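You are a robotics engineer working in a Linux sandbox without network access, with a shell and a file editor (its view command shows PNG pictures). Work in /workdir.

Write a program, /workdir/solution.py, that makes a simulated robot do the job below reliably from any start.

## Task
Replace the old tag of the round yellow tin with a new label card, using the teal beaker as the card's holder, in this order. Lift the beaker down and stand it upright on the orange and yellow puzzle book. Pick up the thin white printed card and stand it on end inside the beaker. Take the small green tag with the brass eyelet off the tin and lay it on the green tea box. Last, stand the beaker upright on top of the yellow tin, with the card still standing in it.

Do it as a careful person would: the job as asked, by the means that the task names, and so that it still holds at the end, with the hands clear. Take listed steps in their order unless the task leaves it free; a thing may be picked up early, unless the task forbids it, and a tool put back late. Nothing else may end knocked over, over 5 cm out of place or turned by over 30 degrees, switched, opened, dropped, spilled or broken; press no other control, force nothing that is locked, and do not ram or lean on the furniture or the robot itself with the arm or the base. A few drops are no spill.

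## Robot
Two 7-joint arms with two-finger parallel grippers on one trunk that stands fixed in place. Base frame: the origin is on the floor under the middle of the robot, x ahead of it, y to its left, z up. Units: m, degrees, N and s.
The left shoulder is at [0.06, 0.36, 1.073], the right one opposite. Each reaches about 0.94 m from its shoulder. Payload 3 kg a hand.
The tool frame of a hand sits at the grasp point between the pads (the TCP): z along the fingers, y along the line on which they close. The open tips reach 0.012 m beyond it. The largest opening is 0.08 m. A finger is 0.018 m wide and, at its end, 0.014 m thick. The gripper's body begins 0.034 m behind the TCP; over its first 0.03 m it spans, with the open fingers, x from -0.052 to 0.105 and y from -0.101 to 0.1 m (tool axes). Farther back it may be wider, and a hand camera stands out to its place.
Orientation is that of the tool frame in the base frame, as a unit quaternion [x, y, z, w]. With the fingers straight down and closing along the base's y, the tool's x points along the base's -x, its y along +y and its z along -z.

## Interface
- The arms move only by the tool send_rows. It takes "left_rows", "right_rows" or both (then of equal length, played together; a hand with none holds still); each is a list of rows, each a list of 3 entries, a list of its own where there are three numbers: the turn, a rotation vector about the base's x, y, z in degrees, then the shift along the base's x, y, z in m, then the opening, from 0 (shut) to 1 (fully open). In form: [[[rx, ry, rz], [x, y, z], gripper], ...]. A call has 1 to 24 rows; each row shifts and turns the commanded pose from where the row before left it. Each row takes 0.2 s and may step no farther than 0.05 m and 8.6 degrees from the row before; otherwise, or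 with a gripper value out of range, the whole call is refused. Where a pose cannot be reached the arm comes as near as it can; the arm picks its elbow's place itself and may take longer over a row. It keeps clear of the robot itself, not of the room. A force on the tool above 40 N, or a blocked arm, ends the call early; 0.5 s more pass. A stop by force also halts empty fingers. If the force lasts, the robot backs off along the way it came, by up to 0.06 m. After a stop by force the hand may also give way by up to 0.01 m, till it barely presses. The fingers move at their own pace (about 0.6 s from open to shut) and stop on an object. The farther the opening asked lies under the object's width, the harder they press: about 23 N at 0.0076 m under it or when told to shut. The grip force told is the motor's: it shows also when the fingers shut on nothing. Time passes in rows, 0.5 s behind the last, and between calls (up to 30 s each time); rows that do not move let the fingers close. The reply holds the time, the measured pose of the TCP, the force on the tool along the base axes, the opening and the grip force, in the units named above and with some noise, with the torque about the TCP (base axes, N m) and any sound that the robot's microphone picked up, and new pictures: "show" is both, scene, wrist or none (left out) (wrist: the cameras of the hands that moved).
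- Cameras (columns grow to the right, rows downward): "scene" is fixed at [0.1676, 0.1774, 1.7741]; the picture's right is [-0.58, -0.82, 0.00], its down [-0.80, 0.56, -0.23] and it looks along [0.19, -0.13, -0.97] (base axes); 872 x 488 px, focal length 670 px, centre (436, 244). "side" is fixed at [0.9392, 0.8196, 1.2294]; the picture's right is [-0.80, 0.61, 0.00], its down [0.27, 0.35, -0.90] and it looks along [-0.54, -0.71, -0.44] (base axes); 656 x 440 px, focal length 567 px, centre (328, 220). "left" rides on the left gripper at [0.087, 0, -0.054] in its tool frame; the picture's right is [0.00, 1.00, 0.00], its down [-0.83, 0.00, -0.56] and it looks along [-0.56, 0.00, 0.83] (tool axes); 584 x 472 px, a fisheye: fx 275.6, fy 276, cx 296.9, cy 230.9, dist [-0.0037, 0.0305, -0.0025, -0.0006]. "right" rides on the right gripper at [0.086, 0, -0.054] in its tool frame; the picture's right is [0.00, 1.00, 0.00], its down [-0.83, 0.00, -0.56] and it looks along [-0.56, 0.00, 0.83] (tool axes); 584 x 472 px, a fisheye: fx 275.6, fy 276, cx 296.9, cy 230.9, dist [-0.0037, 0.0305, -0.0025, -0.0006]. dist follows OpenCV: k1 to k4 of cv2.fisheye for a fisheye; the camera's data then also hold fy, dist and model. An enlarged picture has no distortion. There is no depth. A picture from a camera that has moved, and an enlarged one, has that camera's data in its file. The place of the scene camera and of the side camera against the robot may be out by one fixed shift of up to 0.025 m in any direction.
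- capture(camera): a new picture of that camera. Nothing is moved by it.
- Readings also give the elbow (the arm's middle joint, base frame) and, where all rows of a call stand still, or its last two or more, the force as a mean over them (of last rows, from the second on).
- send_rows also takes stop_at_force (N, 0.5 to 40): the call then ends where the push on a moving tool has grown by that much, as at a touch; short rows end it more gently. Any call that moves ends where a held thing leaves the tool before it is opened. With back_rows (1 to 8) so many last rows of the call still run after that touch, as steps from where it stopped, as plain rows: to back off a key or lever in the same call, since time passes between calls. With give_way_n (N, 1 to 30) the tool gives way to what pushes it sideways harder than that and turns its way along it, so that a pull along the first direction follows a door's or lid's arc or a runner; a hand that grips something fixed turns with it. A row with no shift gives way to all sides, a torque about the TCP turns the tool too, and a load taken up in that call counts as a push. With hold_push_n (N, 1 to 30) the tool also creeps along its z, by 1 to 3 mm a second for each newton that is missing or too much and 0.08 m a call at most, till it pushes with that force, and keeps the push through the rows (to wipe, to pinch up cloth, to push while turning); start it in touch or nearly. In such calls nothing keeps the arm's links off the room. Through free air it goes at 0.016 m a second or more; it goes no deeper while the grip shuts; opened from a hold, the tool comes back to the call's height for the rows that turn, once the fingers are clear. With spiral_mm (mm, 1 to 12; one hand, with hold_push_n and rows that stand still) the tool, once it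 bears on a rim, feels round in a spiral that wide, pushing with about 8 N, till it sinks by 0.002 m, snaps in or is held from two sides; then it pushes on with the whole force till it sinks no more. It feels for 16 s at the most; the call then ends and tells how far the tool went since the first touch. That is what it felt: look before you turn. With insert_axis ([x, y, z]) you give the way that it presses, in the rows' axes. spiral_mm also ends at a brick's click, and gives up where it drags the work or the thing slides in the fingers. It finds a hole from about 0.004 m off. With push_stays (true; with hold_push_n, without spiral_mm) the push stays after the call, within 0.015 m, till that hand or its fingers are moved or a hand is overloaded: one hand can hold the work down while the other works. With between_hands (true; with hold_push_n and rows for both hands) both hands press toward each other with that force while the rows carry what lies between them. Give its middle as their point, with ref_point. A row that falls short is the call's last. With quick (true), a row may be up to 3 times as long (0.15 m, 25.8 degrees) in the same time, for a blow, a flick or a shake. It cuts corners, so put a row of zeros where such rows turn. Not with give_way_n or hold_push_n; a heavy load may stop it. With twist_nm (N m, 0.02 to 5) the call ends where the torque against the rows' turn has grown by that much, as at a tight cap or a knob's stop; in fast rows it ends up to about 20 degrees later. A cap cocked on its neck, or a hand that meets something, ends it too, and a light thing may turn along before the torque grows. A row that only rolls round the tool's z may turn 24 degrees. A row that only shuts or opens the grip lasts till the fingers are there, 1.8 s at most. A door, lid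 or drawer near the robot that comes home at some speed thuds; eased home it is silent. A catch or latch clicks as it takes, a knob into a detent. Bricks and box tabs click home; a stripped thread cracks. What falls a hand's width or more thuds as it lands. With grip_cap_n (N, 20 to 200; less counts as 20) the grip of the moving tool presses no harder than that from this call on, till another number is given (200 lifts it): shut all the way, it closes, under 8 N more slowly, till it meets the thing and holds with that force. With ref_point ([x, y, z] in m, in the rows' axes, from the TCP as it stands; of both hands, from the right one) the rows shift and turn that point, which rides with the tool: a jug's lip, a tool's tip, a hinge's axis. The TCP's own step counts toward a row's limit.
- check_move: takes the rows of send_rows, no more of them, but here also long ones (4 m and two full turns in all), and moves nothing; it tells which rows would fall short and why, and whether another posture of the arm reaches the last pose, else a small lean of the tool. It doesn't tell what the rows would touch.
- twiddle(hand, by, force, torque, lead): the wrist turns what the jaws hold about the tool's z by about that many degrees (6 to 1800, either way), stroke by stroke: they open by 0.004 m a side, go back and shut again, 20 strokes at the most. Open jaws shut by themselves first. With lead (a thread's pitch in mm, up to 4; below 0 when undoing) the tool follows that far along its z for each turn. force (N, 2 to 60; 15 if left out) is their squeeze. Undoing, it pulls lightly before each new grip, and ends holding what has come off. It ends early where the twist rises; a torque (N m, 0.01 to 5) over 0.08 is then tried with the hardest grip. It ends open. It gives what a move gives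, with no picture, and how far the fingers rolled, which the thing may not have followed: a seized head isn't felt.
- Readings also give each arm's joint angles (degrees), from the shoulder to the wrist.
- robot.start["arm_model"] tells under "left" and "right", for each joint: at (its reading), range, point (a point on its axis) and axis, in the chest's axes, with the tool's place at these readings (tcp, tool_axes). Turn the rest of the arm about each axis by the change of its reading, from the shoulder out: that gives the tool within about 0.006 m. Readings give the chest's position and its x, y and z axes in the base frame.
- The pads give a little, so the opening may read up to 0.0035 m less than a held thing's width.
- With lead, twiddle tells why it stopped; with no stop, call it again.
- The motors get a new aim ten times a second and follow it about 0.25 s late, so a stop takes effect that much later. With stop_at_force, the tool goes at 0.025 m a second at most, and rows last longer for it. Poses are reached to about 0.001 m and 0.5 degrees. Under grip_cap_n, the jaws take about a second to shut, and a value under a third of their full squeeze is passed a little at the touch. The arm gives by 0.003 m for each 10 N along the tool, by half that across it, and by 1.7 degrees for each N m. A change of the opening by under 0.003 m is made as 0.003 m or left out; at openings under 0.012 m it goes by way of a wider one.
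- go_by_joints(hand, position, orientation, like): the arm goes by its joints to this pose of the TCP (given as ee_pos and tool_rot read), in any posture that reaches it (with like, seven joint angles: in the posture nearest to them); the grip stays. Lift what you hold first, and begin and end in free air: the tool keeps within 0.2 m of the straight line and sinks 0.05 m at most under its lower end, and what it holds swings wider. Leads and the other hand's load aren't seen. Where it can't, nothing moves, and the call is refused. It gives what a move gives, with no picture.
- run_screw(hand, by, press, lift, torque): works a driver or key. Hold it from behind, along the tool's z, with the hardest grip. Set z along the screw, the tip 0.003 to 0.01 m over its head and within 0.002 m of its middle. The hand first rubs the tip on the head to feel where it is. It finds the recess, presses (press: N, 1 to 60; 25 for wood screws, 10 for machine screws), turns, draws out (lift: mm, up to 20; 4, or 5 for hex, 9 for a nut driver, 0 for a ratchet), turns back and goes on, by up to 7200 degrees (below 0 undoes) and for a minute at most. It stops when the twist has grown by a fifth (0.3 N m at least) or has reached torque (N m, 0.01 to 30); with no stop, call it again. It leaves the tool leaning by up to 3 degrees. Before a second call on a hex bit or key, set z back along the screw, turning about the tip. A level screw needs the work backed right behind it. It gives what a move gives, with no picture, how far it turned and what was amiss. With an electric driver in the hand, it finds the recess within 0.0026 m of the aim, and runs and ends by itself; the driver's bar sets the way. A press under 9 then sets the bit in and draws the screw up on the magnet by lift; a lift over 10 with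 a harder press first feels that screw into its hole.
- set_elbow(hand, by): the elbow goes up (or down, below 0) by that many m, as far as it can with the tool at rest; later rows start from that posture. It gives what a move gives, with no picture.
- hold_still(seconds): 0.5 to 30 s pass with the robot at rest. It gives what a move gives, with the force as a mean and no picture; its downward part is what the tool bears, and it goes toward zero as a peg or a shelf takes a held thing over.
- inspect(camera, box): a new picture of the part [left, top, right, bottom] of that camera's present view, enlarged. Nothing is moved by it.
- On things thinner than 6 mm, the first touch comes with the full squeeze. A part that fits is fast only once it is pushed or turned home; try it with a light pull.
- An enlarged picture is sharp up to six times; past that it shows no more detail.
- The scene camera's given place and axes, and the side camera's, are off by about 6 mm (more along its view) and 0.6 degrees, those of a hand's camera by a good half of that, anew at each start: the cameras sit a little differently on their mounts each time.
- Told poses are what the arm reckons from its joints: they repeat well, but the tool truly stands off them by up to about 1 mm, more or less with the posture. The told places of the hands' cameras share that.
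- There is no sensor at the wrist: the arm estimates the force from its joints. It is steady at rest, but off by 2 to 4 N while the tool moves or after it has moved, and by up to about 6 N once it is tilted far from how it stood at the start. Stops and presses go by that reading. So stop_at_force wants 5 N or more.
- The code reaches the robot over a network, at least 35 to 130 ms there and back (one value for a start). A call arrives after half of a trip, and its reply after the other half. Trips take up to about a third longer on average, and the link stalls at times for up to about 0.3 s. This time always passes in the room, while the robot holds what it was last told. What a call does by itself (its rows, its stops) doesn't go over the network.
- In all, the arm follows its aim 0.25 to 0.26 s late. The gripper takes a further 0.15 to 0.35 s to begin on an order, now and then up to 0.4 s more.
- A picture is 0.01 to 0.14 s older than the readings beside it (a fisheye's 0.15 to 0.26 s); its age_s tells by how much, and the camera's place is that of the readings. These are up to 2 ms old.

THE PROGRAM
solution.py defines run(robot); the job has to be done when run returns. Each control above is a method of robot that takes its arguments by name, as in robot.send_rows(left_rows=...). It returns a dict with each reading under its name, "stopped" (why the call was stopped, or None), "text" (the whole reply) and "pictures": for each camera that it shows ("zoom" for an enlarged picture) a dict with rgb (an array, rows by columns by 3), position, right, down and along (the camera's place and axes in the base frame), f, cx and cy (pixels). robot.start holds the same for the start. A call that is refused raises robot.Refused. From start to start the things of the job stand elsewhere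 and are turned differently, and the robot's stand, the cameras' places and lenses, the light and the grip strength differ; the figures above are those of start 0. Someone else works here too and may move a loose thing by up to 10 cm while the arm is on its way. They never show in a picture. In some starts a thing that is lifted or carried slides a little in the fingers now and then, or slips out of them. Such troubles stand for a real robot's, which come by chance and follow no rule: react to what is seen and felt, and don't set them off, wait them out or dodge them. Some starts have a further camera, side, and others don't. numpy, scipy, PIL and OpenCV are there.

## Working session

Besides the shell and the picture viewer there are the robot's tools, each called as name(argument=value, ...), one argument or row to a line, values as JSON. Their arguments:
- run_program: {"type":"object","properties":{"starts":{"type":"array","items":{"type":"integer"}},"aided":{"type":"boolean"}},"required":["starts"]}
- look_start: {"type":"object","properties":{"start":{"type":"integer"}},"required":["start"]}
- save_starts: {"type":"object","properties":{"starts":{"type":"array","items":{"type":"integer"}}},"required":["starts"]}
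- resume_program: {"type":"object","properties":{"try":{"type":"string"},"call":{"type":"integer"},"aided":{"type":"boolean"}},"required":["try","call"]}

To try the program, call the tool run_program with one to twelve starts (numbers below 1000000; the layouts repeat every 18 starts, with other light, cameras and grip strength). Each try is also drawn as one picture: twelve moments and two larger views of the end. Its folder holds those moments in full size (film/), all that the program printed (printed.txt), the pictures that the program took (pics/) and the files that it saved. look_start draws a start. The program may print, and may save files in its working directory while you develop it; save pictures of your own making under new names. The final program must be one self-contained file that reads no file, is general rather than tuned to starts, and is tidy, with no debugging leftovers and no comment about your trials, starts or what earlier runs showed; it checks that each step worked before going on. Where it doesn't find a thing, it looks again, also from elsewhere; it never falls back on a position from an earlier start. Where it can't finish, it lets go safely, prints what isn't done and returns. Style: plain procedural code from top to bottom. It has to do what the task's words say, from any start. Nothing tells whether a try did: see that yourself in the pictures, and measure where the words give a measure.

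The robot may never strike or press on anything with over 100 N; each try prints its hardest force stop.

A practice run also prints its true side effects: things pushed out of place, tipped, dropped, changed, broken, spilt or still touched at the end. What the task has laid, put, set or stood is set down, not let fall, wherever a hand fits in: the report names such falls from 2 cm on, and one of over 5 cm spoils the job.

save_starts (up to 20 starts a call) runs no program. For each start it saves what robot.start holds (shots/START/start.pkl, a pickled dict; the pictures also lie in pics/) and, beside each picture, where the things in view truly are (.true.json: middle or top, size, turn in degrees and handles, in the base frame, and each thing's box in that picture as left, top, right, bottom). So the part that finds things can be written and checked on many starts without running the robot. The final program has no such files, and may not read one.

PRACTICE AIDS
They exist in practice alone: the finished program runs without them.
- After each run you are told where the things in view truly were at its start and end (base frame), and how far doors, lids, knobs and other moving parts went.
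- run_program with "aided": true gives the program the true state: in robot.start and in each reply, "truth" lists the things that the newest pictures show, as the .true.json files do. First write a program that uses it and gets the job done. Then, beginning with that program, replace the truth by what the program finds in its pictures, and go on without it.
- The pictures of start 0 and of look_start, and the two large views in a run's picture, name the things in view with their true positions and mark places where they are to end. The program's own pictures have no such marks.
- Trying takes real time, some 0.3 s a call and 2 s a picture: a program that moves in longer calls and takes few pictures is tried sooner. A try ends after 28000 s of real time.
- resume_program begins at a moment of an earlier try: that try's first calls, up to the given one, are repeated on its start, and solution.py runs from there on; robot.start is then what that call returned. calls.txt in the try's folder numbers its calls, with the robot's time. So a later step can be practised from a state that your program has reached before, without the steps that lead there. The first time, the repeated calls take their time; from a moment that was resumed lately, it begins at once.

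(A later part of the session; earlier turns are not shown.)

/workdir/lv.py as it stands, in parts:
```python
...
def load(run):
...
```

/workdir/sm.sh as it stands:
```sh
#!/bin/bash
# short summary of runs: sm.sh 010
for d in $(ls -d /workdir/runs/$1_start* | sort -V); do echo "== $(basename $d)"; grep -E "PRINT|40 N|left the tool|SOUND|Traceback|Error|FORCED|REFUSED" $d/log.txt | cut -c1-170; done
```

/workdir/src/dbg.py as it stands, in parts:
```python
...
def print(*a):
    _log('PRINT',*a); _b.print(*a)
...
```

run_program(
  starts=[7,12,5,9,0,16],
  aided=true,
)

```text
start 7: the program ran to its end; ended at 390 s after 169 calls; force stops 0; side effects: none; picture: runs/070_start7/film.png
truly, at the start (base frame, m): picnic beaker middle [0.48, 0.295, 0.755], turned -90.0 degrees; puzzle book middle [0.373, -0.374, 0.634], turned -82.0 degrees; code card middle [0.53, 0.075, 0.76], turned -90.0 degrees; tarp tab with an open eyelet middle [0.745, 0.101, 0.687], turned -90.0 degrees; tea box middle [0.48, 0.295, 0.667], turned -90.0 degrees; mint tin middle [0.745, 0.101, 0.655], turned -90.0 degrees; fan rotor middle [0.821, -0.369, 0.996], turned to 0.0 degrees (shut 0.0, open 360.0); cordless fan middle [0.822, -0.364, 0.867], turned -98.0 degrees; speaker key middle [0.762, -0.116, 0.716], slid to -0.0 (shut 0.0, open 0.003); portable speaker middle [0.762, -0.116, 0.672], turned -98.0 degrees
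truly, at the end (base frame, m): picnic beaker middle [0.747, 0.1, 0.73], turned -97.0 degrees; puzzle book middle [0.373, -0.374, 0.634], turned -82.0 degrees; code card middle [0.748, 0.098, 0.735], turned -77.0 degrees; tarp tab with an open eyelet middle [0.481, 0.295, 0.712], turned -90.0 degrees; tea box middle [0.48, 0.295, 0.667], turned -90.0 degrees; mint tin middle [0.745, 0.1, 0.655], turned -90.0 degrees
truly, parts that move: fan rotor turns from 0 (shut) to 360 (open) degrees: 0 at the start, 0 to 0 on the way, 0 at the end; speaker key slides from 0 (shut) to 3 (open) mm: -0 at the start, -0 to -0 on the way, -0 at the end; fan speed key slides from 0 (shut) to 3 (open) mm: -0 at the start, -0 to -0 on the way, -0 at the end
Trouble: forced slip
Trouble: the tag is no longer in the fingers

start 12: the program ran to its end; ended at 322 s after 142 calls; force stops 0; side effects: none; picture: runs/070_start12/film.png
truly, at the start (base frame, m): picnic beaker middle [0.48, 0.345, 0.755], turned -90.0 degrees; puzzle book middle [0.373, -0.324, 0.634], turned -82.0 degrees; code card middle [0.53, 0.125, 0.76], turned -90.0 degrees; tarp tab with an open eyelet middle [0.745, 0.151, 0.687], turned -90.0 degrees; tea box middle [0.48, 0.345, 0.667], turned -90.0 degrees; mint tin middle [0.745, 0.151, 0.655], turned -90.0 degrees
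truly, at the end (base frame, m): picnic beaker middle [0.746, 0.151, 0.73], turned -105.0 degrees; puzzle book middle [0.373, -0.324, 0.634], turned -82.0 degrees; code card middle [0.746, 0.151, 0.735], turned 10.0 degrees; tarp tab with an open eyelet middle [0.48, 0.344, 0.712], turned -90.0 degrees; tea box middle [0.48, 0.345, 0.667], turned -90.0 degrees; mint tin middle [0.745, 0.151, 0.655], turned -90.0 degrees
truly, parts that move: fan rotor turns from 0 (shut) to 360 (open) degrees: 0 at the start, 0 to 0 on the way, 0 at the end; fan speed key slides from 0 (shut) to 3 (open) mm: -0 at the start, -0 to -0 on the way, -0 at the end; speaker key slides from 0 (shut) to 3 (open) mm: -0 at the start, -0 to -0 on the way, -0 at the end
Trouble: forced slip

start 5: the program ran to its end; ended at 315 s after 142 calls; force stops 0; side effects: none; picture: runs/070_start5/film.png
truly, at the start (base frame, m): picnic beaker middle [0.53, 0.395, 0.755], turned -90.0 degrees; puzzle book middle [0.423, -0.274, 0.634], turned -82.0 degrees; code card middle [0.58, 0.175, 0.76], turned -90.0 degrees; tarp tab with an open eyelet middle [0.795, 0.201, 0.687], turned -90.0 degrees; tea box middle [0.53, 0.395, 0.667], turned -90.0 degrees; mint tin middle [0.795, 0.201, 0.655], turned -90.0 degrees; card box middle [0.344, 0.093, 0.662], turned -115.0 degrees; snack packet middle [0.506, -0.105, 0.64], turned -65.0 degrees
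truly, at the end (base frame, m): picnic beaker middle [0.796, 0.202, 0.73], turned -112.0 degrees; puzzle book middle [0.423, -0.274, 0.634], turned -82.0 degrees; code card middle [0.797, 0.204, 0.735], turned 61.0 degrees; tarp tab with an open eyelet middle [0.52, 0.476, 0.712], turned -177.0 degrees; tea box middle [0.52, 0.474, 0.667], turned -90.0 degrees; mint tin middle [0.795, 0.201, 0.655], turned -90.0 degrees
truly, parts that move: fan rotor turns from 0 (shut) to 360 (open) degrees: 0 at the start, 0 to 0 on the way, 0 at the end; fan speed key slides from 0 (shut) to 3 (open) mm: -0 at the start, -0 to -0 on the way, -0 at the end; speaker key slides from 0 (shut) to 3 (open) mm: -0 at the start, -0 to -0 on the way, -0 at the end
Trouble: forced slip

start 9: the program ran to its end; ended at 492 s after 209 calls; force stops 0; side effects: none; picture: runs/070_start9/film.png
truly, at the start (base frame, m): picnic beaker middle [0.53, 0.395, 0.755], turned -90.0 degrees; puzzle book middle [0.423, -0.274, 0.634], turned -82.0 degrees; code card middle [0.58, 0.175, 0.76], turned -90.0 degrees; tarp tab with an open eyelet middle [0.795, 0.201, 0.687], turned -90.0 degrees; tea box middle [0.53, 0.395, 0.667], turned -90.0 degrees; mint tin middle [0.795, 0.201, 0.655], turned -90.0 degrees; fan rotor middle [0.871, -0.269, 0.996], turned to 0.0 degrees (shut 0.0, open 360.0); cordless fan middle [0.872, -0.263, 0.867], turned -98.0 degrees; speaker key middle [0.812, -0.015, 0.716], slid to -0.0 (shut 0.0, open 0.003); portable speaker middle [0.812, -0.015, 0.672], turned -98.0 degrees; candles box middle [0.58, 0.175, 0.695], turned -90.0 degrees; snack packet middle [0.506, -0.105, 0.64], turned -65.0 degrees
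truly, at the end (base frame, m): picnic beaker middle [0.797, 0.201, 0.73], turned -105.0 degrees; puzzle book middle [0.423, -0.274, 0.634], turned -82.0 degrees; code card middle [0.797, 0.201, 0.735], turned -155.0 degrees; tarp tab with an open eyelet middle [0.531, 0.396, 0.712], turned -92.0 degrees; tea box middle [0.53, 0.395, 0.667], turned -90.0 degrees; mint tin middle [0.795, 0.201, 0.655], turned -90.0 degrees
truly, parts that move: fan rotor turns from 0 (shut) to 360 (open) degrees: 0 at the start, 0 to 0 on the way, 0 at the end; speaker key slides from 0 (shut) to 3 (open) mm: -0 at the start, -0 to -0 on the way, -0 at the end; fan speed key slides from 0 (shut) to 3 (open) mm: -0 at the start, -0 to -0 on the way, -0 at the end
Trouble: the tag is no longer in the fingers
Trouble: the beaker is no longer in the fingers
Trouble: the beaker is no longer in the fingers
Trouble: the beaker is no longer in the fingers

start 0: the program ran to its end; ended at 435 s after 200 calls; force stops 0; side effects: none; picture: runs/070_start0/film.png
truly, at the start (base frame, m): picnic beaker middle [0.48, 0.445, 0.755], turned -90.0 degrees; puzzle book middle [0.373, -0.224, 0.634], turned -82.0 degrees; code card middle [0.53, 0.225, 0.76], turned -90.0 degrees; tarp tab with an open eyelet middle [0.745, 0.251, 0.687], turned -90.0 degrees; tea box middle [0.48, 0.445, 0.667], turned -90.0 degrees; mint tin middle [0.745, 0.251, 0.655], turned -90.0 degrees; fan rotor middle [0.821, -0.219, 0.996], turned to 0.0 degrees (shut 0.0, open 360.0); cordless fan middle [0.822, -0.214, 0.867], turned -98.0 degrees; speaker key middle [0.762, 0.034, 0.716], slid to -0.0 (shut 0.0, open 0.003)
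truly, at the end (base frame, m): picnic beaker middle [0.746, 0.252, 0.73], turned -111.0 degrees; puzzle book middle [0.373, -0.224, 0.634], turned -82.0 degrees; code card middle [0.747, 0.252, 0.746], turned -122.0 degrees; tarp tab with an open eyelet middle [0.481, 0.445, 0.712], turned -90.0 degrees; tea box middle [0.48, 0.445, 0.667], turned -90.0 degrees; mint tin middle [0.745, 0.251, 0.655], turned -90.0 degrees
truly, parts that move: fan rotor turns from 0 (shut) to 360 (open) degrees: 0 at the start, 0 to 0 on the way, 0 at the end; speaker key slides from 0 (shut) to 3 (open) mm: -0 at the start, -0 to -0 on the way, -0 at the end; fan speed key slides from 0 (shut) to 3 (open) mm: -0 at the start, -0 to -0 on the way, -0 at the end
Trouble: forced slip
Trouble: the left hand cannot reach [0.498 0.448 0.774]
Trouble: the tag is not where it was

start 16: the program ran to its end; ended at 314 s after 139 calls; force stops 0; side effects: none; picture: runs/070_start16/film.png
truly, at the start (base frame, m): picnic beaker middle [0.53, 0.295, 0.755], turned -90.0 degrees; puzzle book middle [0.423, -0.374, 0.634], turned -82.0 degrees; code card middle [0.58, 0.075, 0.76], turned -90.0 degrees; tarp tab with an open eyelet middle [0.795, 0.101, 0.687], turned -90.0 degrees; tea box middle [0.53, 0.295, 0.667], turned -90.0 degrees; mint tin middle [0.795, 0.101, 0.655], turned -90.0 degrees; candles box middle [0.58, 0.075, 0.695], turned -90.0 degrees
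truly, at the end (base frame, m): picnic beaker middle [0.798, 0.101, 0.73], turned -102.0 degrees; puzzle book middle [0.423, -0.374, 0.634], turned -82.0 degrees; code card middle [0.798, 0.101, 0.746], turned 27.0 degrees; tarp tab with an open eyelet middle [0.529, 0.293, 0.712], turned -90.0 degrees; tea box middle [0.53, 0.295, 0.667], turned -90.0 degrees; mint tin middle [0.795, 0.1, 0.655], turned -90.0 degrees
truly, parts that move: fan speed key slides from 0 (shut) to 3 (open) mm: -0 at the start, -0 to -0 on the way, -0 at the end; speaker key slides from 0 (shut) to 3 (open) mm: -0 at the start, -0 to -0 on the way, -0 at the end; fan rotor turns from 0 (shut) to 360 (open) degrees: 0 at the start, 0 to 0 on the way, 0 at the end
Trouble: forced slip
```

```bash
cd /workdir && ./sm.sh 070 && cat cl.sh && awk -F'[][]' '$2+0>150 && $2+0<400' runs/070_start0/log.txt | grep -v VIEW | cut -c1-260 | head -120
```

```text
== 070_start0
[ 174.5] SOUND heard: thud
[ 176.3] FORCED drop {'what': ('tag', 1, 0, 0.72), 'share': 0.19965960743494177, 'way': 254.22915510623508} at [0.558 0.446 0.753]
[ 176.3] PRINT Trouble: forced slip
[ 246.0] PRINT Trouble: the left hand cannot reach [0.498 0.448 0.774]
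[ 304.4] PRINT Trouble: the tag is not where it was
== 070_start5
[ 170.9] SOUND heard: thud
[ 172.6] FORCED drop {'what': ('tag', 1, 0, 0.72), 'share': 0.3651421023201131, 'way': 59.82314693853928} at [0.611 0.396 0.753]
[ 172.6] PRINT Trouble: forced slip
== 070_start7
[ 185.8] SOUND heard: thud
[ 187.7] FORCED drop {'what': ('tag', 1, 70, 0.75), 'share': 0.19201540816169047, 'way': 229.8441864009295} at [0.532 0.293 0.794]
[ 187.7] PRINT Trouble: forced slip
[ 250.7] STOP call 105 stopped in row 6 (left hand): the held thing left the tool; the commanded pose is now the measured one
[ 250.7] SOUND heard: thud
[ 252.5] PRINT Trouble: the tag is no longer in the fingers
== 070_start9
[ 172.6] STOP call 77 stopped in row 9 (left hand): the held thing left the tool; the commanded pose is now the measured one
[ 172.6] SOUND heard: thud
[ 175.0] PRINT Trouble: the tag is no longer in the fingers
[ 277.8] STOP call 123 stopped in row 7 (left hand): the held thing left the tool; the commanded pose is now the measured one
[ 280.0] PRINT Trouble: the beaker is no longer in the fingers
[ 335.7] STOP call 146 stopped in row 2 (left hand): the held thing left the tool; the commanded pose is now the measured one
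[ 336.9] PRINT Trouble: the beaker is no longer in the fingers
[ 392.6] STOP call 169 stopped in row 2 (left hand): the held thing left the tool; the commanded pose is now the measured one
[ 393.9] PRINT Trouble: the beaker is no longer in the fingers
== 070_start12
[ 183.4] FORCED drop {'what': ('tag', 1, 70, 0.75), 'share': 0.780044520028801, 'way': 151.664998806159} at [0.533 0.345 0.791]
[ 183.4] PRINT Trouble: forced slip
== 070_start16
[ 176.9] SOUND heard: thud
[ 178.7] FORCED drop {'what': ('tag', 1, 0, 0.72), 'share': 0.5518944970473854, 'way': 228.08728040851173} at [0.584 0.292 0.754]
[ 178.7] PRINT Trouble: forced slip
#!/bin/bash
# cl.sh dir from to : compact log between times
awk -v a=$2 -v b=$3 '{t=substr($0,2,6)+0} /^\[/ && t>=a && t<=b' /workdir/runs/$1/log.txt | grep -vE "^\[.{6}\] (search|VIEW|park|clearing)" | sed -E 's/ q \[[^]]*\]//; s/z\[[^]]*\]y\[[^]]*\]//; s/ [0-9.]+s$//; s/ +/ /g' | cut -c1-${4:-150}
[ 155.9] park left right  -> None at [0.3499 0.5    1.1501] q [-22, -44, -3, 146, -2, 78, -24] F [-0.3, -1.2, 0.7] o 0.08 17.9s
[ 155.9] first_reachable . tag  -> plan left cost 0.40 (np.float64(5.828623128708408), 0)    1.0s
[ 155.9] park right  -> None at [ 0.2497 -0.6199  1.1503] q [-49, -44, -4, 146, -2, 78, -52] F [0.3, 0.9, 0.6] o 0.0075 0.0s
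[ 158.0] set_grip left 0.032  -> 0.0322  2.7s
[ 162.2] travel left [0.7433 0.2497 0.8271] z[ 0.  0. -1.]y[-0.1   0.99  0.  ]  -> None at [0.7439 0.2499 0.8277] q [0, 44, 11, 92, -10, 46, 21] F [-0.1, -0.2, 2.0] o 0.0322 8.0s
[ 163.4] search tag . . None {'last': {'axes': array([[-8.23598147e-03, -9.99966067e-01,  1.85443618e-04],
[ 163.4] locate tag .  -> True [0.7439 0.2502 0.683 ] yaw 90.0 lean 0.0 s 0.99 TRUE err [-1.1 -0.8  1.3] 0.2s
[ 164.8] move left [0.7439 0.2502 0.7332] z[ 0.  0. -1.]y[-0.1   0.99  0.  ]  -> False at [0.7445 0.2501 0.7342] q [1, 54, 9, 88, -11, 39, 21] F [-0.3, 0.6, 0.6] o 0.0322 2.7s
[ 166.0] search tag . . None {'last': {'axes': array([[ 1.99431863e-04, -9.99999979e-01, -5.66727141e-05],
[ 166.0] locate tag .  -> True [0.7439 0.2507 0.6825] yaw 90.0 lean 0.0 s 0.99 TRUE err [-1.1 -0.3  0.8] 0.4s
[ 167.2] move left [0.7439 0.2507 0.7157] z[ 0.  0. -1.]y[-0.1   0.99  0.  ]  -> False at [0.7445 0.2504 0.7157] q [2, 57, 8, 87, -12, 38, 21] F [0.0, -0.3, -0.2] o 0.0322 2.4s
[ 169.8] move left [0.7439 0.2507 0.6977] z[ 0.  0. -1.]y[-0.1   0.99  0.  ] {'step': 0.002, 'feel': 6} -> False at [0.7432 0.2502 0.6975] q [2, 59, 8, 86, -12, 36, 22] F [-1.1, 0.5, 2.2] o 0.0322 4.6s
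[ 171.2] set_grip left 0  -> 0.0131  3.1s
[ 171.2] take_hold left tag  -> None  0.0s
[ 172.2] move left [0.7432 0.2501 0.7218]  -> False at [0.7434 0.2503 0.7223] q [1, 56, 9, 88, -13, 38, 23] F [0.6, 0.9, 0.0] o 0.0131 2.8s
[ 174.5] SOUND heard: thud
[ 176.3] FORCED drop {'what': ('tag', 1, 0, 0.72), 'share': 0.19965960743494177, 'way': 254.22915510623508} at [0.558 0.446 0.753]
[ 176.3] PRINT Trouble: forced slip
[ 177.5] set_grip left 0.035  -> 0.035  2.1s
[ 182.5] park left right  -> None at [0.3498 0.5002 1.1501] q [-22, -44, -3, 146, -2, 78, -24] F [1.9, 0.6, -1.1] o 0.035 7.6s
[ 200.3] park left right  -> None at [0.3502 0.4997 1.1503] q [-21, -44, -3, 146, -2, 78, -23] F [-1.4, 1.5, 0.0] o 0.08 6.3s
[ 200.3] search book . . None . [ 0.3725 -0.2249  0.6347] yaw -82.2 lean 0.0 s 0.77  -> [ 0.3724 -0.2252  0.6352] yaw -81.9 lean 0.0 s 0.83  TRUE err [-0.6 -1.2  1.2] 6.0s
[ 200.3] search tin . . None . [0.7431 0.2483 0.6557] yaw 1.2 lean 0.0 s 0.65  -> [0.7427 0.2494 0.6557] yaw -1.4 lean 0.0 s 0.98  TRUE err [-2.3 -1.6  0.7] 0.6s
[ 200.3] search tea box . . None . [0.4784 0.4437 0.6682] yaw 90.3 lean 0.0 s 0.62  -> [0.4786 0.4436 0.6682] yaw 89.8 lean 0.0 s 0.77  TRUE err [-1.4 -1.4  1.2] 1.3s
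[ 200.3] search beaker . . . . None  -> [ 0.3734 -0.2277  0.6872] yaw -1.0 lean 0.4 s 0.83  TRUE err [-0.6 -0.7 -0.8] 1.4s
[ 200.3] search beaker . . . . None  -> [ 0.3797 -0.2453  0.6713] yaw -76.0 lean 84.1 s 0.45  TRUE err [  5.7 -18.3 -16.7] 4.4s
[ 200.3] search card . . None . None  -> [ 0.8806 -0.17    0.6611] yaw 114.0 lean 0.0 s 0.52  TRUE err [506.6  57.  -42.9] 6.6s
[ 200.3] search tag . . None . None  -> [0.5826 0.4412 0.6309] yaw 89.3 lean 0.0 s 0.92  TRUE err [-1.4 -1.8 -0.8] 8.0s
[ 200.3] survey 1  -> None table 0.6307 book [ 0.3724 -0.2252  0.6352] yaw -81.9 lean 0.0 s 0.83 | tin [0.7427 0.2494 0.6557] yaw -1.4 lean 0.0 s 0.98 | tea box [0.4786 0.4436 0.6682] yaw 89.8 lean 0.0 s 0.77 | beaker [ 0.3734 -0.2277  0.6872] yaw -1.0 lean 0.
[ 200.3] clearing beaker 0.15 .  -> [0.42   0.09   0.6307]  0.0s
[ 200.3] check right hand would fall short: row 1, 2, 3, 4 (row 1: the arm is stretched; short by 0.166 m and 25.0 degrees; no clear posture reaches the last pose from here)
[ 200.3] check right hand would fall short: row 1, 2, 3, 4 (row 1: the arm is stretched; short by 0.181 m and 27.0 degrees; no clear posture reaches the last pose from here)
[ 200.3] check right hand would fall short: row 1, 2, 3, 4 (row 1: the arm is stretched; short by 0.194 m and 29.0 degrees; no clear posture reaches the last pose from here)
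[ 200.3] first_reachable . tag  -> plan left cost 4.42 (np.float64(173.83434662130693), 0)    35.5s
[ 200.3] park right  -> None at [ 0.2504 -0.6199  1.1496] q [-49, -44, -4, 146, -2, 78, -51] F [0.8, -0.1, -0.5] o 0.0798 0.0s
[ 223.3] set_grip left 0.032  -> 0.0318  2.5s
[ 230.9] travel left [0.5826 0.4412 0.7761] z[ 0.  0. -1.]y[-0.11 -0.99  0.  ]  -> None at [0.5821 0.4422 0.7753] q [58, 62, -64, 123, 77, 55, 118] F [-1.4, -0.2, 1.5] o 0.0318 12.7s
[ 232.9] search tag . . None {'last': {'axes': array([[ 1.14583676e-02, -9.99934335e-01, -1.76748566e-04],
[ 232.9] locate tag .  -> True [0.5858 0.4424 0.6341] yaw 89.9 lean 0.0 s 0.98 TRUE err [ 1.8 -0.6  2.4] 0.1s
[ 234.2] move left [0.5858 0.4424 0.6843] z[ 0.  0. -1.]y[-0.11 -0.99  0.  ]  -> False at [0.5855 0.4417 0.6837] q [51, 70, -54, 116, 86, 50, 116] F [-0.2, 0.0, 1.7] o 0.0318 2.4s
[ 235.4] search tag . . None {'last': {'axes': array([[ 2.54490158e-03, -9.99996762e-01,  2.36501986e-06],
[ 235.4] locate tag .  -> True [0.5854 0.4423 0.6326] yaw 89.9 lean 0.0 s 0.97 TRUE err [ 1.4 -0.7  0.9] 0.2s
[ 236.4] move left [0.5854 0.4423 0.6658] z[ 0.  0. -1.]y[-0.11 -0.99  0.  ]  -> False at [0.5853 0.4429 0.6657] q [49, 72, -52, 115, 87, 49, 116] F [0.5, 1.5, 1.4] o 0.0318 1.8s
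[ 238.8] move left [0.5854 0.4423 0.6478] z[ 0.  0. -1.]y[-0.11 -0.99  0.  ] {'step': 0.002, 'feel': 6} -> False at [0.5857 0.4417 0.6479] q [48, 74, -50, 113, 89, 47, 115] F [1.6, -0.1, 0.2] o 0.0318 4.4s
[ 240.0] set_grip left 0  -> 0.0131  2.5s
[ 240.0] take_hold left tag  -> None  0.0s
[ 241.4] move left [0.586  0.4417 0.7541]  -> False at [0.5855 0.4414 0.7547] q [56, 64, -62, 122, 79, 53, 118] F [0.5, -1.0, 0.3] o 0.0131 3.7s
[ 246.0] PRINT Trouble: the left hand cannot reach [0.498 0.448 0.774]
[ 247.8] move left [0.586  0.4417 0.6778] z[ 0.01  0.   -1.  ]y[-0.11 -0.99 -0.  ]  -> False at [0.5859 0.4413 0.6784] q [56, 80, -60, 116, 94, 58, 116] F [-1.4, 0.7, -0.1] o 0.0131 2.7s
[ 247.8] travel left [0.586  0.4417 0.6778] z[ 0.01  0.   -1.  ]y[-0.11 -0.99 -0.  ]  -> None at [0.5859 0.4413 0.6784] q [56, 80, -60, 116, 94, 58, 116] F [-1.4, 0.7, -0.1] o 0.0131 4.9s
[ 249.0] move left [0.586  0.4417 0.6618] z[ 0.01  0.   -1.  ]y[-0.11 -0.99 -0.  ] {'step': 0.012} -> False at [0.5861 0.4414 0.6618] q [56, 81, -59, 114, 95, 58, 116] F [0.9, 0.0, 0.9] o 0.0131 3.0s
[ 253.1] move left [0.586  0.4417 0.6478] z[ 0.01  0.   -1.  ]y[-0.11 -0.99 -0.  ] {'step': 0.0008, 'feel': 6} -> False at [0.5861 0.4414 0.6482] q [55, 82, -57, 113, 96, 57, 115] F [0.3, -0.1, 2.4] o 0.0131 10.0s
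[ 253.1] set_down left [0.586  0.4417 0.6478] z[ 0.01  0.   -1.  ]y[-0.11 -0.99 -0.  ]  -> True  13.1s
[ 254.3] set_grip left 0.033100000000000004  -> 0.0331  2.4s
[ 254.3] let_go 0.033100000000000004  -> None  2.4s
[ 255.3] set_grip left 0.0451  -> 0.0451  1.8s
[ 263.3] park left right  -> None at [0.3497 0.5001 1.1501] q [-22, -44, -3, 146, -2, 78, -23] F [-0.1, 0.6, -0.5] o 0.0451 11.9s
[ 279.0] park left right  -> None at [0.3505 0.4995 1.15  ] q [-21, -44, -3, 146, -2, 78, -23] F [0.4, 2.4, 1.1] o 0.08 5.9s
[ 279.0] search book . . None . [ 0.3724 -0.2252  0.6352] yaw -81.9 lean 0.0 s 0.83  -> [ 0.372  -0.2248  0.6352] yaw -82.0 lean 0.0 s 0.80  TRUE err [-1.  -0.8  1.2] 2.7s
[ 279.0] search tin . . None . [0.7427 0.2494 0.6557] yaw -1.4 lean 0.0 s 0.98  -> [0.7426 0.2497 0.6557] yaw -1.6 lean 0.0 s 0.98  TRUE err [-2.4 -1.3  0.7] 0.2s
[ 279.0] search tea box . . None . [0.4786 0.4436 0.6682] yaw 89.8 lean 0.0 s 0.77  -> [0.4785 0.4434 0.6682] yaw 89.9 lean 0.0 s 0.82  TRUE err [-1.5 -1.6  1.2] 0.5s
[ 279.0] search beaker . . . . None  -> [ 0.3733 -0.2274  0.6875] yaw 1.0 lean 0.0 s 0.77  TRUE err [-0.7 -0.4 -0.5] 0.4s
[ 279.0] search beaker . . . . None  -> [ 0.3688 -0.2497  0.6762] yaw -100.0 lean 85.9 s 0.39  TRUE err [ -5.2 -22.7 -11.8] 1.6s
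[ 279.0] search card . . None . None  -> [ 0.8715 -0.1578  0.6641] yaw 127.1 lean 0.0 s 0.56  TRUE err [497.5  69.2 -39.9] 3.9s
[ 279.0] search tag . . None . None  -> [0.5823 0.4401 0.6318] yaw 89.0 lean 0.0 s 0.89  TRUE err [-1.7 -0.9  0.1] 5.2s
[ 279.0] survey 2  -> None table 0.6307 book [ 0.372  -0.2248  0.6352] yaw -82.0 lean 0.0 s 0.80 | tin [0.7426 0.2497 0.6557] yaw -1.6 lean 0.0 s 0.98 | tea box [0.4785 0.4434 0.6682] yaw 89.9 lean 0.0 s 0.82 | beaker [ 0.3733 -0.2274  0.6875] yaw 1.0 lean 0.0
[ 279.0] clearing beaker 0.15 .  -> [0.42   0.09   0.6307]  0.0s
[ 279.0] check right hand would fall short: row 1, 2, 3, 4 (row 1: the arm is stretched; short by 0.164 m and 25.0 degrees; no clear posture reaches the last pose from here)
[ 279.0] check right hand would fall short: row 1, 2, 3, 4 (row 1: the arm is stretched; short by 0.179 m and 27.0 degrees; no clear posture reaches the last pose from here)
[ 279.0] check right hand would fall short: row 1, 2, 3, 4 (row 1: the arm is stretched; short by 0.192 m and 29.0 degrees; no clear posture reaches the last pose from here)
[ 279.0] check left hand would fall short: row 1, 2 (row 1: joint 7 at its end (1 is at the shoulder); short by 0.005 m and 2.0 degrees; another posture of the arm reaches the last pose
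[ 279.0] first_reachable . tag  -> plan left cost 4.67 (np.float64(8.720944288779972), -36)    26.7s
[ 279.0] park right  -> None at [ 0.2506 -0.6202  1.1497] q [-49, -44, -4, 146, -2, 78, -51] F [-0.4, -0.5, 0.1] o 0.0798 0.0s
[ 296.0] set_grip left 0.032  -> 0.0318  2.2s
[ 300.3] move left [0.6578 0.4517 0.7551] z[-0.58 -0.09 -0.81]y[-0.15  0.99  0.  ]  -> False at [0.6574 0.451  0.7542] q [-12, 59, 4, 73, -3, 84, 2] F [-0.1, 0.0, 2.1] o 0.0318 2.4s
[ 300.3] travel left [0.6578 0.4517 0.7551] z[-0.58 -0.09 -0.81]y[-0.15  0.99  0.  ]  -> None at [0.6574 0.451  0.7542] q [-12, 59, 4, 73, -3, 84, 2] F [-0.1, 0.0, 2.1] o 0.0318 7.7s
[ 301.5] search tag . . None {'last': {'axes': array([[ 1.72762606e-02, -9.99850754e-01,  1.71472662e-05],
[ 301.5] locate tag .  -> True [0.584  0.4418 0.6347] yaw 89.7 lean 0.0 s 1.00 TRUE err [0.  0.8 3. ] 0.3s
[ 303.2] move left [0.6043 0.4449 0.6813] z[-0.58 -0.09 -0.81]y[-0.15  0.99  0.  ]  -> False at [0.6039 0.4448 0.6808] q [-12, 59, 4, 86, -3, 71, 2] F [1.0, -0.6, 0.9] o 0.0318 3.2s
[ 304.4] search tag . . None {'last': {'axes': array([[ 5.77054680e-03, -9.99983350e-01, -9.27073902e-06],
[ 304.4] PRINT Trouble: the tag is not where it was
[ 305.5] set_grip left 0.043800000000000006  -> 0.0438  1.8s
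[ 311.8] park left right  -> None at [0.3503 0.4998 1.1498] q [-21, -44, -4, 146, -2, 78, -23] F [0.5, 1.9, -0.2] o 0.0438 8.6s
[ 327.8] park left right  -> None at [0.3501 0.4999 1.1499] q [-22, -44, -3, 146, -2, 78, -23] F [-0.4, 0.4, 1.3] o 0.0798 5.5s
[ 327.8] search book . . None . [ 0.372  -0.2248  0.6352] yaw -82.0 lean 0.0 s 0.80  -> [ 0.3717 -0.2251  0.6352] yaw -82.0 lean 0.0 s 0.80  TRUE err [-1.3 -1.1  1.2] 2.7s
[ 327.8] search tin . . None . [0.7426 0.2497 0.6557] yaw -1.6 lean 0.0 s 0.98  -> [0.7425 0.2496 0.6557] yaw -2.2 lean 0.0 s 0.98  TRUE err [-2.5 -1.4  0.7] 0.2s
[ 327.8] search tea box . . None . [0.4785 0.4434 0.6682] yaw 89.9 lean 0.0 s 0.82  -> [0.4785 0.4435 0.6682] yaw 90.1 lean 0.0 s 0.76  TRUE err [-1.5 -1.5  1.2] 0.5s
[ 327.8] search beaker . . . . None  -> [ 0.3735 -0.2276  0.6871] yaw 1.2 lean 0.3 s 0.78  TRUE err [-0.5 -0.6 -0.9] 0.4s
[ 327.8] search beaker . . . . None  -> [ 0.3787 -0.2569  0.6543] yaw -60.5 lean 89.1 s 0.42  TRUE err [  4.7 -29.9 -33.7] 1.8s
[ 327.8] search card . . None . None  -> [ 0.8737 -0.1604  0.6633] yaw 125.7 lean 0.0 s 0.54  TRUE err [499.7  66.6 -40.7] 3.4s
[ 327.8] search tag . . None . None  -> [0.6285 0.4646 0.6309] yaw 87.1 lean 0.0 s 0.92  TRUE err [-1.5 -1.4 -0.8] 4.6s
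[ 327.8] survey 3  -> None table 0.6307 book [ 0.3717 -0.2251  0.6352] yaw -82.0 lean 0.0 s 0.80 | tin [0.7425 0.2496 0.6557] yaw -2.2 lean 0.0 s 0.98 | tea box [0.4785 0.4435 0.6682] yaw 90.1 lean 0.0 s 0.76 | beaker [ 0.3735 -0.2276  0.6871] yaw 1.2 lean 0.3
[ 327.8] clearing beaker 0.15 .  -> [0.43   0.09   0.6307]  0.0s
[ 327.8] check right hand would fall short: row 1, 2, 3, 4 (row 1: the arm is stretched; short by 0.215 m and 29.0 degrees; no clear posture reaches the last pose from here)
[ 327.8] check right hand would fall short: row 1, 2, 3, 4 (row 1: the arm is stretched; short by 0.215 m and 31.0 degrees; no clear posture reaches the last pose from here)
[ 327.8] first_reachable . tag  -> plan left cost 2.55 (np.float64(10.427348373901319), -24)    27.0s
[ 327.8] park right  -> None at [ 0.2497 -0.6202  1.1502] q [-49, -44, -4, 146, -2, 78, -51] F [-0.3, 0.4, -0.6] o 0.0798 0.0s
[ 344.7] set_grip left 0.032  -> 0.0322  2.7s
[ 350.6] move left [0.6805 0.4742 0.7674] z[-0.4  -0.07 -0.91]y[-0.18  0.98  0.  ]  -> False at [0.6801 0.4729 0.7671] q [-13, 52, 3, 82, -3, 70, 1] F [0.4, -1.2, 0.9] o 0.0322 3.3s
[ 350.6] travel left [0.6805 0.4742 0.7674] z[-0.4  -0.07 -0.91]y[-0.18  0.98  0.  ]  -> None at [0.6801 0.4729 0.7671] q [-13, 52, 3, 82, -3, 70, 1] F [0.4, -1.2, 0.9] o 0.0322 9.9s
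[ 351.8] search tag . . None {'last': {'axes': array([[ 5.09532950e-02, -9.98701037e-01, -3.76374374e-05],
[ 351.8] locate tag .  -> True [0.6296 0.4659 0.6351] yaw 87.8 lean 0.0 s 1.00 TRUE err [-0.4 -0.1  3.4] 0.1s
[ 353.9] move left [0.6436 0.4685 0.6849] z[-0.4  -0.07 -0.91]y[-0.18  0.98  0.  ]  -> False at [0.6436 0.4683 0.6832] q [-13, 57, 2, 88, -3, 59, 2] F [0.3, -0.3, 1.2] o 0.0322 3.7s
[ 355.8] search tag . . None {'last': {'axes': array([[ 3.88183597e-02, -9.99246283e-01, -9.66729110e-06],
[ 355.8] locate tag .  -> True [0.6294 0.4659 0.633 ] yaw 87.7 lean 0.0 s 1.00 TRUE err [-0.6 -0.1  1.3] 0.1s
[ 356.9] move left [0.6366 0.4672 0.6673] z[-0.4  -0.07 -0.91]y[-0.18  0.98  0.  ]  -> False at [0.6362 0.4677 0.6667] q [-13, 58, 2, 89, -3, 57, 2] F [0.6, -1.0, -0.1] o 0.0322 2.1s
[ 359.3] move left [0.6294 0.4659 0.6509] z[-0.4  -0.07 -0.91]y[-0.18  0.98  0.  ] {'step': 0.002, 'feel': 6} -> False at [0.6289 0.4653 0.6511] q [-13, 59, 2, 90, -3, 55, 1] F [1.8, -0.9, 1.6] o 0.0322 4.2s
[ 360.5] set_grip left 0  -> 0.0131  2.4s
[ 360.5] take_hold left tag  -> None  0.0s
[ 361.7] move left [0.6293 0.4658 0.7528]  -> False at [0.6285 0.4655 0.7521] q [-14, 46, 4, 97, -4, 61, 2] F [1.9, -0.1, 0.1] o 0.0131 3.4s
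[ 363.2] travel left [0.518  0.4522 0.7728] z[-0.4  -0.1  -0.91]y[-0.22  0.98 -0.01]  -> None at [0.5182 0.452  0.7725] q [-16, 30, 4, 124, -2, 50, 2] F [1.0, 0.4, -0.7] o 0.0131 7.3s
[ 364.4] search tea box top . . None {'last': {'axes': array([[-2.22176706e-03, -9.99997492e-01,  2.82886406e-04],
[ 364.4] locate tea box .  -> True [0.4795 0.4449 0.6663] yaw 90.0 lean 0.0 s 0.95 TRUE err [-0.5 -0.1 -0.7] 0.2s
[ 366.3] move left [0.4795 0.4448 0.7393] z[-0.4  -0.09 -0.91]y[-0.22  0.98 -0.01] {'step': 0.012} -> False at [0.4799 0.4452 0.7398] q [-16, 31, 4, 131, -2, 43, 2] F [0.1, -0.7, 1.0] o 0.0131 4.5s
[ 370.6] move left [0.4795 0.4448 0.7253] z[-0.4  -0.09 -0.91]y[-0.22  0.98 -0.01] {'step': 0.0008, 'feel': 6} -> False at [0.4805 0.4448 0.7259] q [-16, 33, 4, 130, -2, 42, 2] F [0.1, -1.2, 8.6] o 0.0131 10.1s
[ 370.6] set_down left [0.4795 0.4448 0.7253] z[-0.4  -0.09 -0.91]y[-0.22  0.98 -0.01]  -> True  14.6s
[ 372.2] set_grip left 0.032  -> 0.0322  3.3s
[ 372.2] let_go 0.032  -> None  3.3s
[ 373.4] move left [0.5202 0.4543 0.817 ]  -> False at [0.5199 0.4546 0.8162] q [-16, 24, 4, 125, -1, 55, 2] F [0.5, 0.3, 0.2] o 0.0322 2.0s
[ 374.6] search eyelet . .  -> [0.4808 0.4448 0.7055] yaw 0.4 lean 0.0 s 0.94  TRUE err [-0.2 -0.2 -1.2] 0.0s
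```

```bash
cd /workdir && cat lv.py | head -30; python - <<'E'
import pickle,numpy as np
V=pickle.load(open('runs/070_start0/views.pkl','rb'))
for i,v in enumerate(V):
    if 't' in v and 270<v['t']<360: print(i,v['t'],v['hand'],v['truth'].get('tag',{}).get('centre'))
E
grep -n "VIEW" runs/070_start0/log.txt | awk -F'[][]' '$2+0>295 && $2+0<310'; ./cl.sh 070_start7 186 330 170; ./cl.sh 070_start9 270 420 170
```

```text
import pickle,numpy as np,cv2,sys
from PIL import Image
exec(open('/workdir/src/p0_head.py').read()); exec(open('/workdir/src/p1_see.py').read()); exec(open('/workdir/src/p2_move.py').read())
def load(run):
    V=pickle.load(open(f'/workdir/runs/{run}/views.pkl','rb'))
    for v in V:
        if 'rgb' in v and 'told axes' not in v: v['told axes']=v['axes']
    c=V[[i for i,v in enumerate(V) if 'survey' in v][0]]['survey']; state['cameras']=c['cameras']; state['table']=c['table']
    if isinstance(c['cameras']['left'],tuple):
        import os
        f=f'/workdir/runs/{run}/cal.pkl'
        if not os.path.exists(f): state['cameras']={}; calibrate([dict(v) for v in V[:6]]); pickle.dump((state['cameras'],state['table']),open(f,'wb'))
        state['cameras'],state['table']=pickle.load(open(f,'rb'))
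    return V
def dv(V,i): return develop(dict(V[i]))
def draw(view,name,pose,img=None,col=(255,0,0)):
    img=view['rgb'].copy() if img is None else img
    for corners,_ in PARTS[name]:
        p,_=outline(view,corners@pose['axes'].T+pose['middle'],90)
        for u in project(view,p): cv2.circle(img,(int(round(u[0])),int(round(u[1]))),1,col,-1)
    return img
def mont(out,imgs,cols=3,scale=1.0):
    imgs=[np.dstack([(i*255).astype(np.uint8)]*3) if i.ndim==2 else i for i in imgs]
    h,w=imgs[0].shape[:2]; rows=-(-len(imgs)//cols); M=np.zeros((rows*h,cols*w,3),np.uint8)
    for k,i in enumerate(imgs): M[k//cols*h:k//cols*h+h,k%cols*w:k%cols*w+w]=cv2.resize(i,(w,h))
    Image.fromarray(cv2.resize(M,None,fx=scale,fy=scale,interpolation=cv2.INTER_AREA)).save(out)
def mapimg(h,table=0.63,z=5):
    im=cv2.applyColorMap(np.clip((h-table)/0.24*255,0,255).astype(np.uint8),cv2.COLORMAP_TURBO)[:,:,::-1]
    im=np.ascontiguousarray(im[15:100,35:160][::-1,::-1]); return cv2.resize(im,None,fx=z,fy=z,interpolation=cv2.INTER_NEAREST)
def mappx(p,z=5): return int((159.5-(p[1]+0.9)*100)*z),int((99.5-p[0]*100)*z)
29 271.2 left [0.584, 0.441, 0.637]
30 271.2 right [0.584, 0.441, 0.637]
31 275.7 left [0.584, 0.441, 0.637]
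32 275.7 right [0.584, 0.441, 0.637]
34 301.5 left [0.584, 0.441, 0.637]
35 304.4 left [0.63, 0.466, 0.637]
36 316.5 left [0.63, 0.466, 0.637]
37 316.5 right [0.63, 0.466, 0.637]
38 320.2 left [0.63, 0.466, 0.637]
39 320.2 right [0.63, 0.466, 0.637]
40 324.6 left [0.63, 0.466, 0.637]
41 324.6 right [0.63, 0.466, 0.637]
43 351.8 left [0.63, 0.466, 0.637]
44 355.8 left [0.63, 0.466, 0.637]
213:[ 301.5] VIEW 34 left
219:[ 304.4] VIEW 35 left
[ 187.7] FORCED drop {'what': ('tag', 1, 70, 0.75), 'share': 0.19201540816169047, 'way': 229.8441864009295} at [0.532 0.293 0.794]
[ 187.7] PRINT Trouble: forced slip
[ 188.8] set_grip left 0.0349 -> 0.0349 
[ 213.5] survey 1 -> None table 0.6309 book [ 0.371 -0.3756 0.6354] yaw -82.0 lean 0.0 s 0.80 | tin [0.7427 0.0986 0.6559] yaw -0.0 lean 0.0 s 0.99 | tea box [0.4787 0.29
[ 213.5] check right hand would fall short: row 2 (row 2: the arm is stretched; short by 0.021 m and 0.0 degrees; another posture of the arm reaches the last pose)
[ 213.5] first_reachable . tag -> plan left cost 3.19 (np.float64(13.798885395265092), 0) 
[ 235.2] set_grip left 0.032 -> 0.032 
[ 240.0] move left [0.5983 0.2036 0.7761] -> False at [0.5989 0.203 0.7766] F [1.7, -0.3, -0.4] o 0.032
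[ 240.0] travel left [0.5983 0.2036 0.7761] -> None at [0.5989 0.203 0.7766] F [1.7, -0.3, -0.4] o 0.032
[ 241.2] locate tag . -> True [0.5983 0.2053 0.6339] yaw 75.0 lean 0.0 s 0.99 TRUE err [-0.7 -0.7 2.2]
[ 242.8] move left [0.5983 0.2053 0.6841] -> False at [0.5983 0.2046 0.6842] F [1.1, -0.2, 0.1] o 0.032
[ 244.1] locate tag . -> True [0.5986 0.2057 0.6326] yaw 74.7 lean 0.0 s 0.99 TRUE err [-0.4 -0.3 0.9]
[ 245.3] move left [0.5986 0.2057 0.6658] -> False at [0.598 0.2059 0.6659] F [2.1, -0.6, 1.4] o 0.032
[ 247.9] move left [0.5986 0.2057 0.6478] {'step': 0.002, 'feel': 6} -> False at [0.5994 0.2061 0.6474] F [0.6, 0.4, -0.2] o 0.032
[ 249.2] set_grip left 0 -> 0.0131 
[ 249.2] take_hold left tag -> None 
[ 250.7] move left [0.5994 0.2061 0.7548] -> False at [0.5985 0.2065 0.754 ] F [2.0, -0.5, -0.3] o 0.0131
[ 250.7] STOP call 105 stopped in row 6 (left hand): the held thing left the tool; the commanded pose is now the measured one
[ 250.7] SOUND heard: thud
[ 252.5] PRINT Trouble: the tag is no longer in the fingers
[ 253.8] set_grip left 0.012 -> 0.0121 
[ 275.3] survey 2 -> None table 0.6309 book [ 0.3709 -0.3757 0.6354] yaw -82.1 lean 0.0 s 0.82 | tin [0.7424 0.0982 0.6559] yaw -0.2 lean 0.0 s 0.99 | tea box [0.479 0.29
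[ 275.3] first_reachable . tag -> plan left cost 6.47 (np.float64(-11.141078562876023), -36) 
[ 293.6] set_grip left 0.032 -> 0.0324 
[ 298.4] move left [0.616 0.2505 0.7548] -> False at [0.6157 0.2504 0.7554] F [1.4, 0.8, -2.2] o 0.0324
[ 298.4] travel left [0.616 0.2505 0.7548] -> None at [0.6157 0.2504 0.7554] F [1.4, 0.8, -2.2] o 0.0324
[ 299.6] locate tag . -> True [0.5411 0.2672 0.635 ] yaw 85.7 lean 0.0 s 0.98 TRUE err [0.1 0.2 3.3]
[ 301.1] move left [0.5613 0.2632 0.6815] -> False at [0.5617 0.2632 0.6811] F [2.3, 1.6, -0.6] o 0.0324
[ 302.4] locate tag . -> True [0.5407 0.2678 0.6333] yaw 85.7 lean 0.0 s 0.98 TRUE err [-0.3 0.8 1.6]
[ 303.5] move left [0.5511 0.2657 0.666 ] -> False at [0.5506 0.2661 0.666 ] F [3.1, 2.9, 0.4] o 0.0324
[ 305.9] move left [0.5407 0.2678 0.6515] {'step': 0.002, 'feel': 6} -> False at [0.5409 0.2679 0.652 ] F [3.2, 1.9, -1.4] o 0.0324
[ 307.2] set_grip left 0 -> 0.0131 
[ 307.2] take_hold left tag -> None 
[ 308.5] move left [0.5409 0.2679 0.7508] -> False at [0.5403 0.2683 0.7503] F [2.2, 2.1, -2.6] o 0.0131
[ 309.4] travel left [0.5279 0.2863 0.7685] -> None at [0.5281 0.285 0.7686] F [3.2, 1.7, 0.1] o 0.0131
[ 310.6] locate tea box . -> True [0.4796 0.2952 0.6669] yaw 89.9 lean 0.0 s 1.00 TRUE err [-0.4 0.2 -0.1]
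[ 312.7] move left [0.4799 0.2953 0.7404] {'step': 0.012} -> False at [0.4799 0.2957 0.7408] F [2.8, 1.4, -1.3] o 0.0131
[ 316.9] move left [0.4799 0.2953 0.7264] {'step': 0.0008, 'feel': 6} -> False at [0.4805 0.2953 0.7269] F [1.6, 2.4, 2.8] o 0.0131
[ 316.9] set_down left [0.4799 0.2953 0.7264] -> True 
[ 318.4] set_grip left 0.032 -> 0.032 
[ 318.4] let_go 0.032 -> None 
[ 319.7] move left [0.5384 0.2872 0.808 ] -> False at [0.5378 0.2879 0.8074] F [3.5, 1.6, -2.3] o 0.032
[ 325.6] first_reachable . beaker 25 -> plan left cost 0.22 (0, 20) 0 
[ 327.6] set_grip left 0.08 -> 0.0799 
[ 270.1] move left [ 0.4248 -0.2762 0.7685] -> False at [ 0.4254 -0.2765 0.7686] F [-1.4, 0.3, -0.7] o 0.08
[ 271.3] locate beaker . 0.6864544287765474 -> True [ 0.425 -0.2762 0.6865] yaw 0.9 lean 0.0 s 0.64 TRUE err [ 1. -0.2 -1.5]
[ 272.3] move left [ 0.4249 -0.2762 0.7685] -> False at [ 0.4244 -0.2767 0.7685] F [-1.3, 0.7, -0.7] o 0.08
[ 275.4] move left [ 0.4249 -0.2762 0.7235] {'step': 0.004, 'feel': 8} -> False at [ 0.4242 -0.2762 0.7227] F [-1.6, 0.3, -0.4] o 0.08
[ 277.0] set_grip left 0 -> 0.0686 
[ 277.0] take_hold left beaker -> None 
[ 277.8] move left [ 0.4247 -0.2762 0.7477] -> False at [ 0.4248 -0.2758 0.7475] F [0.0, -1.1, -2.0] o 0.0686
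[ 277.8] STOP call 123 stopped in row 7 (left hand): the held thing left the tool; the commanded pose is now the measured one
[ 280.0] PRINT Trouble: the beaker is no longer in the fingers
[ 281.0] set_grip left 0.0186 -> 0.019 
[ 302.5] survey 2 -> None table 0.6284 book [ 0.4233 -0.2741 0.6329] yaw -81.9 lean 0.0 s 0.91 | tin [0.7947 0.2022 0.6534] yaw 0.6 lean 0.0 s 0.99 | tea box [0.5296 0.39
[ 302.5] first_reachable . beaker 25 -> plan left cost 0.33 (0, 20) 0 
[ 319.3] set_grip left 0.08 -> 0.0798 
[ 326.1] travel left [ 0.5299 -0.191 0.8653] -> None at [ 0.5295 -0.1913 0.8643] F [-2.1, 0.0, 0.4] o 0.0798
[ 327.2] locate beaker . None -> True [ 0.5332 -0.1933 0.6787] yaw -0.5 lean 4.0 s 0.85 TRUE err [ 3.2 -1.3 -1.3]
[ 328.5] move left [ 0.5282 -0.1904 0.7605] -> False at [ 0.5285 -0.1912 0.7613] F [0.0, -1.6, -0.8] o 0.0798
[ 329.7] locate beaker . None -> True [ 0.5299 -0.1911 0.6805] yaw -1.7 lean 1.0 s 0.76 TRUE err [-0.1 0.9 0.5]
[ 330.7] move left [ 0.5312 -0.1919 0.7624] -> False at [ 0.5309 -0.192 0.7625] F [-1.7, -1.1, -0.4] o 0.0798
[ 333.6] move left [ 0.5305 -0.1915 0.7175] {'step': 0.004, 'feel': 8} -> False at [ 0.5311 -0.1914 0.7163] F [-0.8, -1.4, -0.1] o 0.0798
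[ 335.7] set_grip left 0 -> 0.0683 
[ 335.7] take_hold left beaker -> None 
[ 335.7] STOP call 146 stopped in row 2 (left hand): the held thing left the tool; the commanded pose is now the measured one
[ 336.9] PRINT Trouble: the beaker is no longer in the fingers
[ 338.1] set_grip left 0.0624 -> 0.0627 
[ 359.9] survey 3 -> None table 0.6284 book [ 0.4232 -0.2741 0.6329] yaw -81.9 lean 0.0 s 0.90 | tin [0.7947 0.2021 0.6534] yaw -2.6 lean 0.0 s 0.98 | tea box [0.5297 0.3
[ 359.9] first_reachable . beaker 25 -> plan left cost 1.36 (0, 20) 0 
[ 376.2] set_grip left 0.08 -> 0.0797 
[ 383.1] travel left [ 0.5318 -0.1891 0.865 ] -> None at [ 0.5321 -0.1883 0.8641] F [-1.6, -1.1, 0.9] o 0.0797
[ 384.3] locate beaker . None -> True [ 0.5351 -0.1911 0.6789] yaw -0.4 lean 4.0 s 0.86 TRUE err [ 4.1 -1.1 -1.1]
[ 385.8] move left [ 0.5302 -0.1881 0.7607] -> False at [ 0.5294 -0.1885 0.7604] F [0.6, 0.1, 0.5] o 0.0797
[ 387.0] locate beaker . None -> True [ 0.5318 -0.1891 0.6807] yaw -4.7 lean 1.0 s 0.76 TRUE err [0.8 0.9 0.7]
[ 387.9] move left [ 0.5329 -0.1898 0.7627] -> False at [ 0.5334 -0.1904 0.7626] F [-0.9, -0.3, -1.5] o 0.0797
[ 390.9] move left [ 0.5323 -0.1894 0.7177] {'step': 0.004, 'feel': 8} -> False at [ 0.5321 -0.189 0.7188] F [-0.7, -2.0, 0.0] o 0.0797
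[ 392.6] set_grip left 0 -> 0.0678 
[ 392.6] take_hold left beaker -> None 
[ 392.6] STOP call 169 stopped in row 2 (left hand): the held thing left the tool; the commanded pose is now the measured one
[ 393.9] PRINT Trouble: the beaker is no longer in the fingers
[ 395.1] set_grip left 0.0302 -> 0.0298 
[ 418.9] survey 4 -> None table 0.6284 book [ 0.4235 -0.2743 0.6329] yaw -81.9 lean 0.0 s 0.95 | tin [0.7949 0.202 0.6534] yaw -2.1 lean 0.0 s 0.99 | tea box [0.5299 0.39
[ 418.9] first_reachable . beaker 25 -> plan left cost 2.17 (0, 8) 0 
```

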